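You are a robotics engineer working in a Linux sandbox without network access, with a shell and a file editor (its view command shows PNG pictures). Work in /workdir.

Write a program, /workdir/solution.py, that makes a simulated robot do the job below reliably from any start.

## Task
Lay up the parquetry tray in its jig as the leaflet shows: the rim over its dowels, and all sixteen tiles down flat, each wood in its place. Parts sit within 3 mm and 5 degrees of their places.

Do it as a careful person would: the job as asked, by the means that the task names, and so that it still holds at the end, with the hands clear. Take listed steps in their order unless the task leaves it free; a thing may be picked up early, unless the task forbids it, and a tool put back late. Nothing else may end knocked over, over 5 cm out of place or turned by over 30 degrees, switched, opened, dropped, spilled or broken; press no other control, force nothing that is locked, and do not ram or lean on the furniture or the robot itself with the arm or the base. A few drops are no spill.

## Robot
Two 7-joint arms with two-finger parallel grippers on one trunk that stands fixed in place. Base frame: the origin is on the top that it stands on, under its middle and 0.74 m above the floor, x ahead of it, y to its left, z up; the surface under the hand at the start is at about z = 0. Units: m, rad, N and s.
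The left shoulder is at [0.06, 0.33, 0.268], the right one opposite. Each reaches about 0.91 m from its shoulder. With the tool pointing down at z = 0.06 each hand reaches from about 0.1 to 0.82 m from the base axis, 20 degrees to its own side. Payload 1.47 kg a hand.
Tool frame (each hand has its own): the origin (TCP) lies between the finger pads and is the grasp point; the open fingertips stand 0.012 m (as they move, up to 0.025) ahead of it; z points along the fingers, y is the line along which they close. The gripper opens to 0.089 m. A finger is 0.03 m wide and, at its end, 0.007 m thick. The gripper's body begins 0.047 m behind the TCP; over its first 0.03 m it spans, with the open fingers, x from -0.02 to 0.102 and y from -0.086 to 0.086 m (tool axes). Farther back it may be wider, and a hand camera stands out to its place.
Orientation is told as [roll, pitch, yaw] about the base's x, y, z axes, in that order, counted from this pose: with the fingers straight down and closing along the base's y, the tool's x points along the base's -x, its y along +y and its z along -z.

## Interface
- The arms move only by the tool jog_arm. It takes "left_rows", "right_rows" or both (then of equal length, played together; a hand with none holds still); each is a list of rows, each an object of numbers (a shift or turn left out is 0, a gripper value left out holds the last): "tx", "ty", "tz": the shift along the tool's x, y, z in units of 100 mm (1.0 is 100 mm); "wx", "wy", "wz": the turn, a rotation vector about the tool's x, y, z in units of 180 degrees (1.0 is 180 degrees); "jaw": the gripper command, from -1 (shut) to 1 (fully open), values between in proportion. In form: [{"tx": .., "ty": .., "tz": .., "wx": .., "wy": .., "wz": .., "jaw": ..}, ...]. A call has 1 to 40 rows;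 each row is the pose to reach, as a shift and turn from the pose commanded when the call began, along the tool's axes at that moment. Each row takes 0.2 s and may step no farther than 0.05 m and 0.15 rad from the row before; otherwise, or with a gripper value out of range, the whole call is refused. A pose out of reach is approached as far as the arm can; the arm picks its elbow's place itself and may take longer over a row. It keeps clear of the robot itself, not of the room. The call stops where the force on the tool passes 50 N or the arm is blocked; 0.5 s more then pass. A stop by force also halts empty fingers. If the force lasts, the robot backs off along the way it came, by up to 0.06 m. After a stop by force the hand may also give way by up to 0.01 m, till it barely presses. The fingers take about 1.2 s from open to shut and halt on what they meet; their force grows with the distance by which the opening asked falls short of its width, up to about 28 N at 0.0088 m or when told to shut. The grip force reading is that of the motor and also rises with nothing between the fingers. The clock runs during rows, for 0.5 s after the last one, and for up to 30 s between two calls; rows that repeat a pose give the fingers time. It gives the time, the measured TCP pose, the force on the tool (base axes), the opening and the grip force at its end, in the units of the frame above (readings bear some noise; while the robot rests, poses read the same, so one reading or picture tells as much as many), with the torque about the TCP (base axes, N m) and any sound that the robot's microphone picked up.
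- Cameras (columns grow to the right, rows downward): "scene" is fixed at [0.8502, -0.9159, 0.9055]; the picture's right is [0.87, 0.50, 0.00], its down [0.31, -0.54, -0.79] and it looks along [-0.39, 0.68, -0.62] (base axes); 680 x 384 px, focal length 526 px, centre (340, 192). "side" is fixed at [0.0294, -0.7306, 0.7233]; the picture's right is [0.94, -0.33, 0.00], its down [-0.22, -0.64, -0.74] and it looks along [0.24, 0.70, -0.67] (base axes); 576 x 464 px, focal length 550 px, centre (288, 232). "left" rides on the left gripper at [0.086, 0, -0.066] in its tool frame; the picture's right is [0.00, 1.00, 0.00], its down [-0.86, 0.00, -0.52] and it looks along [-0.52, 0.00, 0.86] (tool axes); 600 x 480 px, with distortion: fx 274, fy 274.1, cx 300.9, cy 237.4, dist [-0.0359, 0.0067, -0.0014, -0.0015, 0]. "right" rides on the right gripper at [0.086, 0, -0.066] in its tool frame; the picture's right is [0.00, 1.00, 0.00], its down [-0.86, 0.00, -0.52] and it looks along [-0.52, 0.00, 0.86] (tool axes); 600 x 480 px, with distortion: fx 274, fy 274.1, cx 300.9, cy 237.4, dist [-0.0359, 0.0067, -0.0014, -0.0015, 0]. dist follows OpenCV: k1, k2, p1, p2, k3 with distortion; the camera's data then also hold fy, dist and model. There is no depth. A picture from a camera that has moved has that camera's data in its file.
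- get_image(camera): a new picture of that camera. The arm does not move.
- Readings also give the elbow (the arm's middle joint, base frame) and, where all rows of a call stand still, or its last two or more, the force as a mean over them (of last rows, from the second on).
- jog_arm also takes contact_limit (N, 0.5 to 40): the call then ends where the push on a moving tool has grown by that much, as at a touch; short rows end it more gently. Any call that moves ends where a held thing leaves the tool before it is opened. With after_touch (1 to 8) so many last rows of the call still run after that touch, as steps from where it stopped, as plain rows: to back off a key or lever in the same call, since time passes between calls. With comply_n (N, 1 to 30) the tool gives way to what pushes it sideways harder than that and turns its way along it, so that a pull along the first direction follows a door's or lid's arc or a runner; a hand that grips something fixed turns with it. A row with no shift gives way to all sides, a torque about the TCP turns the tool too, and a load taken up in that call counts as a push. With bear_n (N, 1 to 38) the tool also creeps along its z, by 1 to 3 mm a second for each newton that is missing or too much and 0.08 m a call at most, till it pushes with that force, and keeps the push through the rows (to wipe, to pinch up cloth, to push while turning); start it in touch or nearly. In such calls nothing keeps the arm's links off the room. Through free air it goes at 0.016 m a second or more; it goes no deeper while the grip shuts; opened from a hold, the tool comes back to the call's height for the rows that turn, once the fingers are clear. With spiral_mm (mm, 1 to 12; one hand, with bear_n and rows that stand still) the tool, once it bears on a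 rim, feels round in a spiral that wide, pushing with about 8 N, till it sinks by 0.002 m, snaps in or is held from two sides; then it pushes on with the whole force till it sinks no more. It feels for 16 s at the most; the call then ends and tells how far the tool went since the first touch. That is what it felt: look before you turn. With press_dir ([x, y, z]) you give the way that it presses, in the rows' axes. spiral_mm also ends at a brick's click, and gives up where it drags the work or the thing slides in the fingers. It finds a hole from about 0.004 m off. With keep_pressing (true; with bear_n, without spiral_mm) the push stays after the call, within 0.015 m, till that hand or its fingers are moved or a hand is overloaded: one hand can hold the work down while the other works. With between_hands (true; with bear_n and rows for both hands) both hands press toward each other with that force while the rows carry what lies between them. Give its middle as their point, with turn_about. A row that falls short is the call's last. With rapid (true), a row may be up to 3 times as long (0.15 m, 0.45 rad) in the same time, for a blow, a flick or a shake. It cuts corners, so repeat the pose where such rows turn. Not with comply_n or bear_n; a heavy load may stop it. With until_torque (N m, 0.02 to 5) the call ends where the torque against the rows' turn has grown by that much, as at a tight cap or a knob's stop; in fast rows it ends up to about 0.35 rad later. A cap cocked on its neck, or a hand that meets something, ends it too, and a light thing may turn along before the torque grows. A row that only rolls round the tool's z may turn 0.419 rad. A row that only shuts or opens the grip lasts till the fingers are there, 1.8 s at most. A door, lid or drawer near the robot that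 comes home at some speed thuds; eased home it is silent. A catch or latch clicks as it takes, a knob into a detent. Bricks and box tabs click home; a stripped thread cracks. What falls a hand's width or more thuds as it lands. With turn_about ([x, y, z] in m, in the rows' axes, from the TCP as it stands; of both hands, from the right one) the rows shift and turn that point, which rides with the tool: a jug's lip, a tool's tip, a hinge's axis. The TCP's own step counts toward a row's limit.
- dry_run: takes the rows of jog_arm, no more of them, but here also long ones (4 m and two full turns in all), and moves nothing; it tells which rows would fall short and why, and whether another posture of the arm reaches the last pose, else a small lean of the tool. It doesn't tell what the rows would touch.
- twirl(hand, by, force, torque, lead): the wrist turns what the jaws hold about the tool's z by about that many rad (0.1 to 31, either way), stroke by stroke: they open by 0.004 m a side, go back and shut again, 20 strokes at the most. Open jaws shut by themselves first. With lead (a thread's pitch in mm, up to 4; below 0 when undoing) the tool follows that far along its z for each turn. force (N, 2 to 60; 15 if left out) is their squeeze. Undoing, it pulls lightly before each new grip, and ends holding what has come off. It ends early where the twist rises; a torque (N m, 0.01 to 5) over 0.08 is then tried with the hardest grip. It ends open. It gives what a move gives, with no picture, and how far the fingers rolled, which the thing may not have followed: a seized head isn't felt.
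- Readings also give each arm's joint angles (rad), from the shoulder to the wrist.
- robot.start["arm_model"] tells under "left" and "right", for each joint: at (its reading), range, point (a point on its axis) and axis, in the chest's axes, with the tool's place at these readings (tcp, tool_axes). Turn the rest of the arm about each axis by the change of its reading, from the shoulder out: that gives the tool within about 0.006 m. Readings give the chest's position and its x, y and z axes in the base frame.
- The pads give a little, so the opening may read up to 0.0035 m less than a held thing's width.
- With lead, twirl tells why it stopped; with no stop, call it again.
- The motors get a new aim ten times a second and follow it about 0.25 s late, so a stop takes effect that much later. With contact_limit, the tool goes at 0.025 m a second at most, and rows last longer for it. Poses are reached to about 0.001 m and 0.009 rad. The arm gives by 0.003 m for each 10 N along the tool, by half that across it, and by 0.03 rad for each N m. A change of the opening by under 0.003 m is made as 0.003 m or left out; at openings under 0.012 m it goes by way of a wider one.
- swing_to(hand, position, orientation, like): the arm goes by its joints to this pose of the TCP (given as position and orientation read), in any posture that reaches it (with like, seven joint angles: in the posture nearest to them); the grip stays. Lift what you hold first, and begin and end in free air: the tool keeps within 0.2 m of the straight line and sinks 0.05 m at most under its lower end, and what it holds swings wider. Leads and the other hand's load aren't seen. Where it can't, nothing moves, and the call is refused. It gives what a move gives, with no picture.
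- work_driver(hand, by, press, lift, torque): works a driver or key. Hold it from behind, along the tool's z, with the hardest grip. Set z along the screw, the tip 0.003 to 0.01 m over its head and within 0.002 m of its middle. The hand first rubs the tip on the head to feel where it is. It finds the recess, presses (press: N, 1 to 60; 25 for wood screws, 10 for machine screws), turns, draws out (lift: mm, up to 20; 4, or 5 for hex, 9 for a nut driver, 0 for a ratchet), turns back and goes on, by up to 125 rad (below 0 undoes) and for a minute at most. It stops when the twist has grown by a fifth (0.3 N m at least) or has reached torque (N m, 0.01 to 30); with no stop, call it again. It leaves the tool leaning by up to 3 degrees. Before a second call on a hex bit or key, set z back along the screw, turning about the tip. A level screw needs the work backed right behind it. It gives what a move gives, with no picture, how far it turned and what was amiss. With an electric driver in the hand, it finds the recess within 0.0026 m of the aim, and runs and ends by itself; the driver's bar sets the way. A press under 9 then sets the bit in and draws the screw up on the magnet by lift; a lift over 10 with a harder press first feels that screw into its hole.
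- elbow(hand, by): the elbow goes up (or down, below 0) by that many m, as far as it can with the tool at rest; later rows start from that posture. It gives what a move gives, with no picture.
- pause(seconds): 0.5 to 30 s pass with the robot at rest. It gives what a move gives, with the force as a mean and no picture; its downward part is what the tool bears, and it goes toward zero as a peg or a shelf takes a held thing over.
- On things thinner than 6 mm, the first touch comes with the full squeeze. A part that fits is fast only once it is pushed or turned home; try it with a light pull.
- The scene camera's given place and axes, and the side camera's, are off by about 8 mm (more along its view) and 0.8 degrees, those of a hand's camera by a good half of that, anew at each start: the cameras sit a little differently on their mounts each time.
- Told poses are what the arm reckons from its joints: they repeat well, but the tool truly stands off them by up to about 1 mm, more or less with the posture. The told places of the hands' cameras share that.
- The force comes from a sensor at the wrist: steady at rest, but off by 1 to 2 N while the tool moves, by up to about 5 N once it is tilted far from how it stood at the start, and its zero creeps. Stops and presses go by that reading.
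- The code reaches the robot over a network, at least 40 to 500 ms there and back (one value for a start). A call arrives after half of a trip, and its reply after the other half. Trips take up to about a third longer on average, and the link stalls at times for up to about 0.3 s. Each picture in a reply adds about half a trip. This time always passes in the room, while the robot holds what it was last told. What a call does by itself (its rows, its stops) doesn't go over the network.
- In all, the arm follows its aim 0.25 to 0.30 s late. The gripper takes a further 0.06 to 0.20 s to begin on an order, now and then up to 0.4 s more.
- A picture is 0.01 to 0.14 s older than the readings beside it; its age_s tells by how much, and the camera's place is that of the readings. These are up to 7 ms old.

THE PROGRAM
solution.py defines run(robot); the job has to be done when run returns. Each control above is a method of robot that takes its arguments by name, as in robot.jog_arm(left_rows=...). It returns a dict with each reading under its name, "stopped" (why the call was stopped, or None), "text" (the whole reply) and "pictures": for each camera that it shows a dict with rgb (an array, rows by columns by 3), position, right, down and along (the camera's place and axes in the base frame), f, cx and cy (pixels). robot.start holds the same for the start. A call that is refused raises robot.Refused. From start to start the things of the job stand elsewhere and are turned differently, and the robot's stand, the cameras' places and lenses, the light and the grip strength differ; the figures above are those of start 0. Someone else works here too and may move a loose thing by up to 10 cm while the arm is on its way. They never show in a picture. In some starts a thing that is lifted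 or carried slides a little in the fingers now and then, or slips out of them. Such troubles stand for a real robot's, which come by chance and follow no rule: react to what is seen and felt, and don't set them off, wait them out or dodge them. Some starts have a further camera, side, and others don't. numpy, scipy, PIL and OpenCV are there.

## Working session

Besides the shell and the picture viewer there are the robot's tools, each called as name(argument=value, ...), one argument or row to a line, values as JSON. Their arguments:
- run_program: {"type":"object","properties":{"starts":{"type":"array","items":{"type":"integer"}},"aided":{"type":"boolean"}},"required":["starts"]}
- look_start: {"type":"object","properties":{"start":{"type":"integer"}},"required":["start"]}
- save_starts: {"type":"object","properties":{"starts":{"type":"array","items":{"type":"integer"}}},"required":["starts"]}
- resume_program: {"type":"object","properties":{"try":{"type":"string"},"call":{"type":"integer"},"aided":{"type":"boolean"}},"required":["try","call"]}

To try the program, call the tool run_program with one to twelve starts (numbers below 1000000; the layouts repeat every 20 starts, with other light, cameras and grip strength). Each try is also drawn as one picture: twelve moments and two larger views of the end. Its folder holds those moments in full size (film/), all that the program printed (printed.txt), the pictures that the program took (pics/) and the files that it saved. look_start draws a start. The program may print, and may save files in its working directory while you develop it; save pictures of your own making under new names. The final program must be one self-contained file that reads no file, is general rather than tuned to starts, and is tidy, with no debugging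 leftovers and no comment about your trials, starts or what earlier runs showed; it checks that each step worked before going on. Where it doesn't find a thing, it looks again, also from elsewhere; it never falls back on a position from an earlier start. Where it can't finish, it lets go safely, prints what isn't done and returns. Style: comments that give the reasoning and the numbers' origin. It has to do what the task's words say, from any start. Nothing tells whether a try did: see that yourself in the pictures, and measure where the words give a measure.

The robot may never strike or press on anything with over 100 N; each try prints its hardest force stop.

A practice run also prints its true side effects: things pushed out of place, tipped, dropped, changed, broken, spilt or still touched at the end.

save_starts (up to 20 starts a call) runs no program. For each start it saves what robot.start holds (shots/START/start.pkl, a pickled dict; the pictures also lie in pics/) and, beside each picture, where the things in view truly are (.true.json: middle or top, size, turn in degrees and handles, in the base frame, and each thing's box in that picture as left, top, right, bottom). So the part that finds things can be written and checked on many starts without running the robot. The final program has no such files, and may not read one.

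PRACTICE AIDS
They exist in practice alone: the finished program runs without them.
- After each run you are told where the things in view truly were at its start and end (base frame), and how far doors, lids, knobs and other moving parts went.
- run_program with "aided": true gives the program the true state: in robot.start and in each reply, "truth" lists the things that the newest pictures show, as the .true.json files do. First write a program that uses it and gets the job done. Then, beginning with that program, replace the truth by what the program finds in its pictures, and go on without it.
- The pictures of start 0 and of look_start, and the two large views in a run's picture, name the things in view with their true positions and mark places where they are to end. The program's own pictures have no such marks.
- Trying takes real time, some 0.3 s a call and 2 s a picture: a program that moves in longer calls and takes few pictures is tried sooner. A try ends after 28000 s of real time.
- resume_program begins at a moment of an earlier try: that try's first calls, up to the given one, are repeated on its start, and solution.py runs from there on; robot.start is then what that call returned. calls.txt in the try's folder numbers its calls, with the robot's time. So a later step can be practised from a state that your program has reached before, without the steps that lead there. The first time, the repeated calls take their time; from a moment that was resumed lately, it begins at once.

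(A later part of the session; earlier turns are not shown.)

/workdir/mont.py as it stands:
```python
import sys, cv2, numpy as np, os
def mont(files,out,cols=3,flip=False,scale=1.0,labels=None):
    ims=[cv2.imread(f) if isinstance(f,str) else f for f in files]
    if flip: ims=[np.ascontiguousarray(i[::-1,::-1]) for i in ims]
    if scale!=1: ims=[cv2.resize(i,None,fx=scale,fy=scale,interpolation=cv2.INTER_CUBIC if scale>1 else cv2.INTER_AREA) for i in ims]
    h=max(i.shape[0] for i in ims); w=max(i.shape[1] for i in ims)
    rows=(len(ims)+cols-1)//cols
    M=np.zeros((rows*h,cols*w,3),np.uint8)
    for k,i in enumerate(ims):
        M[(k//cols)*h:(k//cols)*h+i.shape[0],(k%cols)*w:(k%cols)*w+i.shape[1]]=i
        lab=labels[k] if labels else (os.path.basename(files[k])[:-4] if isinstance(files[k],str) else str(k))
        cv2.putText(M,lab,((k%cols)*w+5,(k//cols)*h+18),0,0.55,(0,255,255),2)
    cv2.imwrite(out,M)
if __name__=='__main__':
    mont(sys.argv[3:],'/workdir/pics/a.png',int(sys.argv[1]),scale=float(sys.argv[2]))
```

View /workdir/pics/a.png

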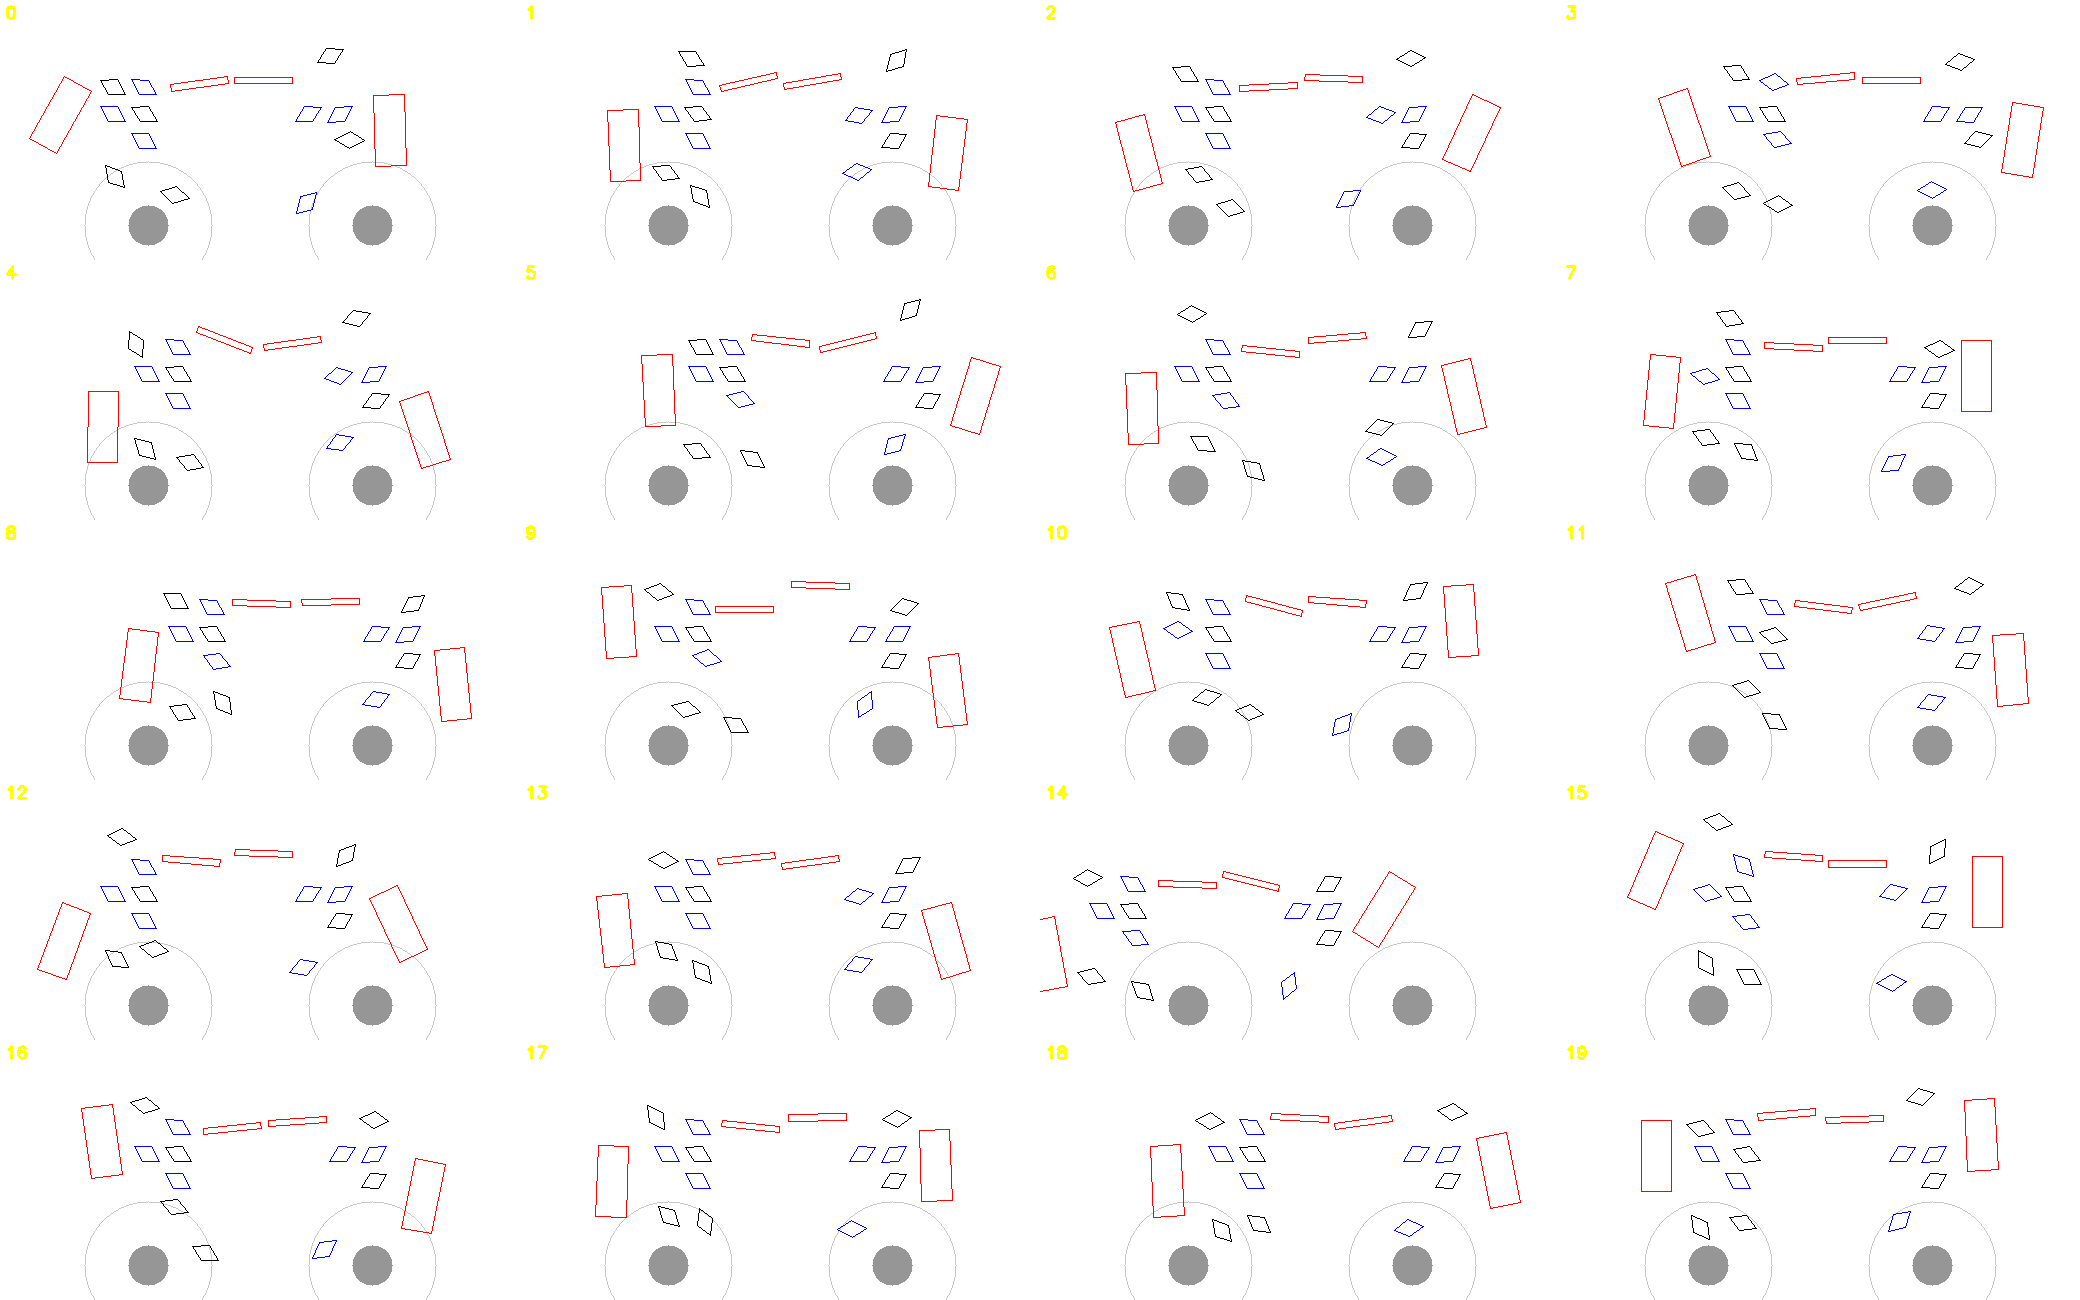

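```bash
cd /workdir && python3 -c "
import cv2
from mont import mont
im=cv2.imread('runs/003_start4/pics/027_right.png')[::-1,::-1]
im2=cv2.imread('runs/003_start4/pics/025_right.png')[::-1,::-1]
mont([im[150:270,190:400].copy(),im[295:470,205:450].copy(),im[0:150,250:460].copy(),im2[70:230,200:445].copy()],'pics/a.png',2,scale=3)"
```

```text
(no output)
```

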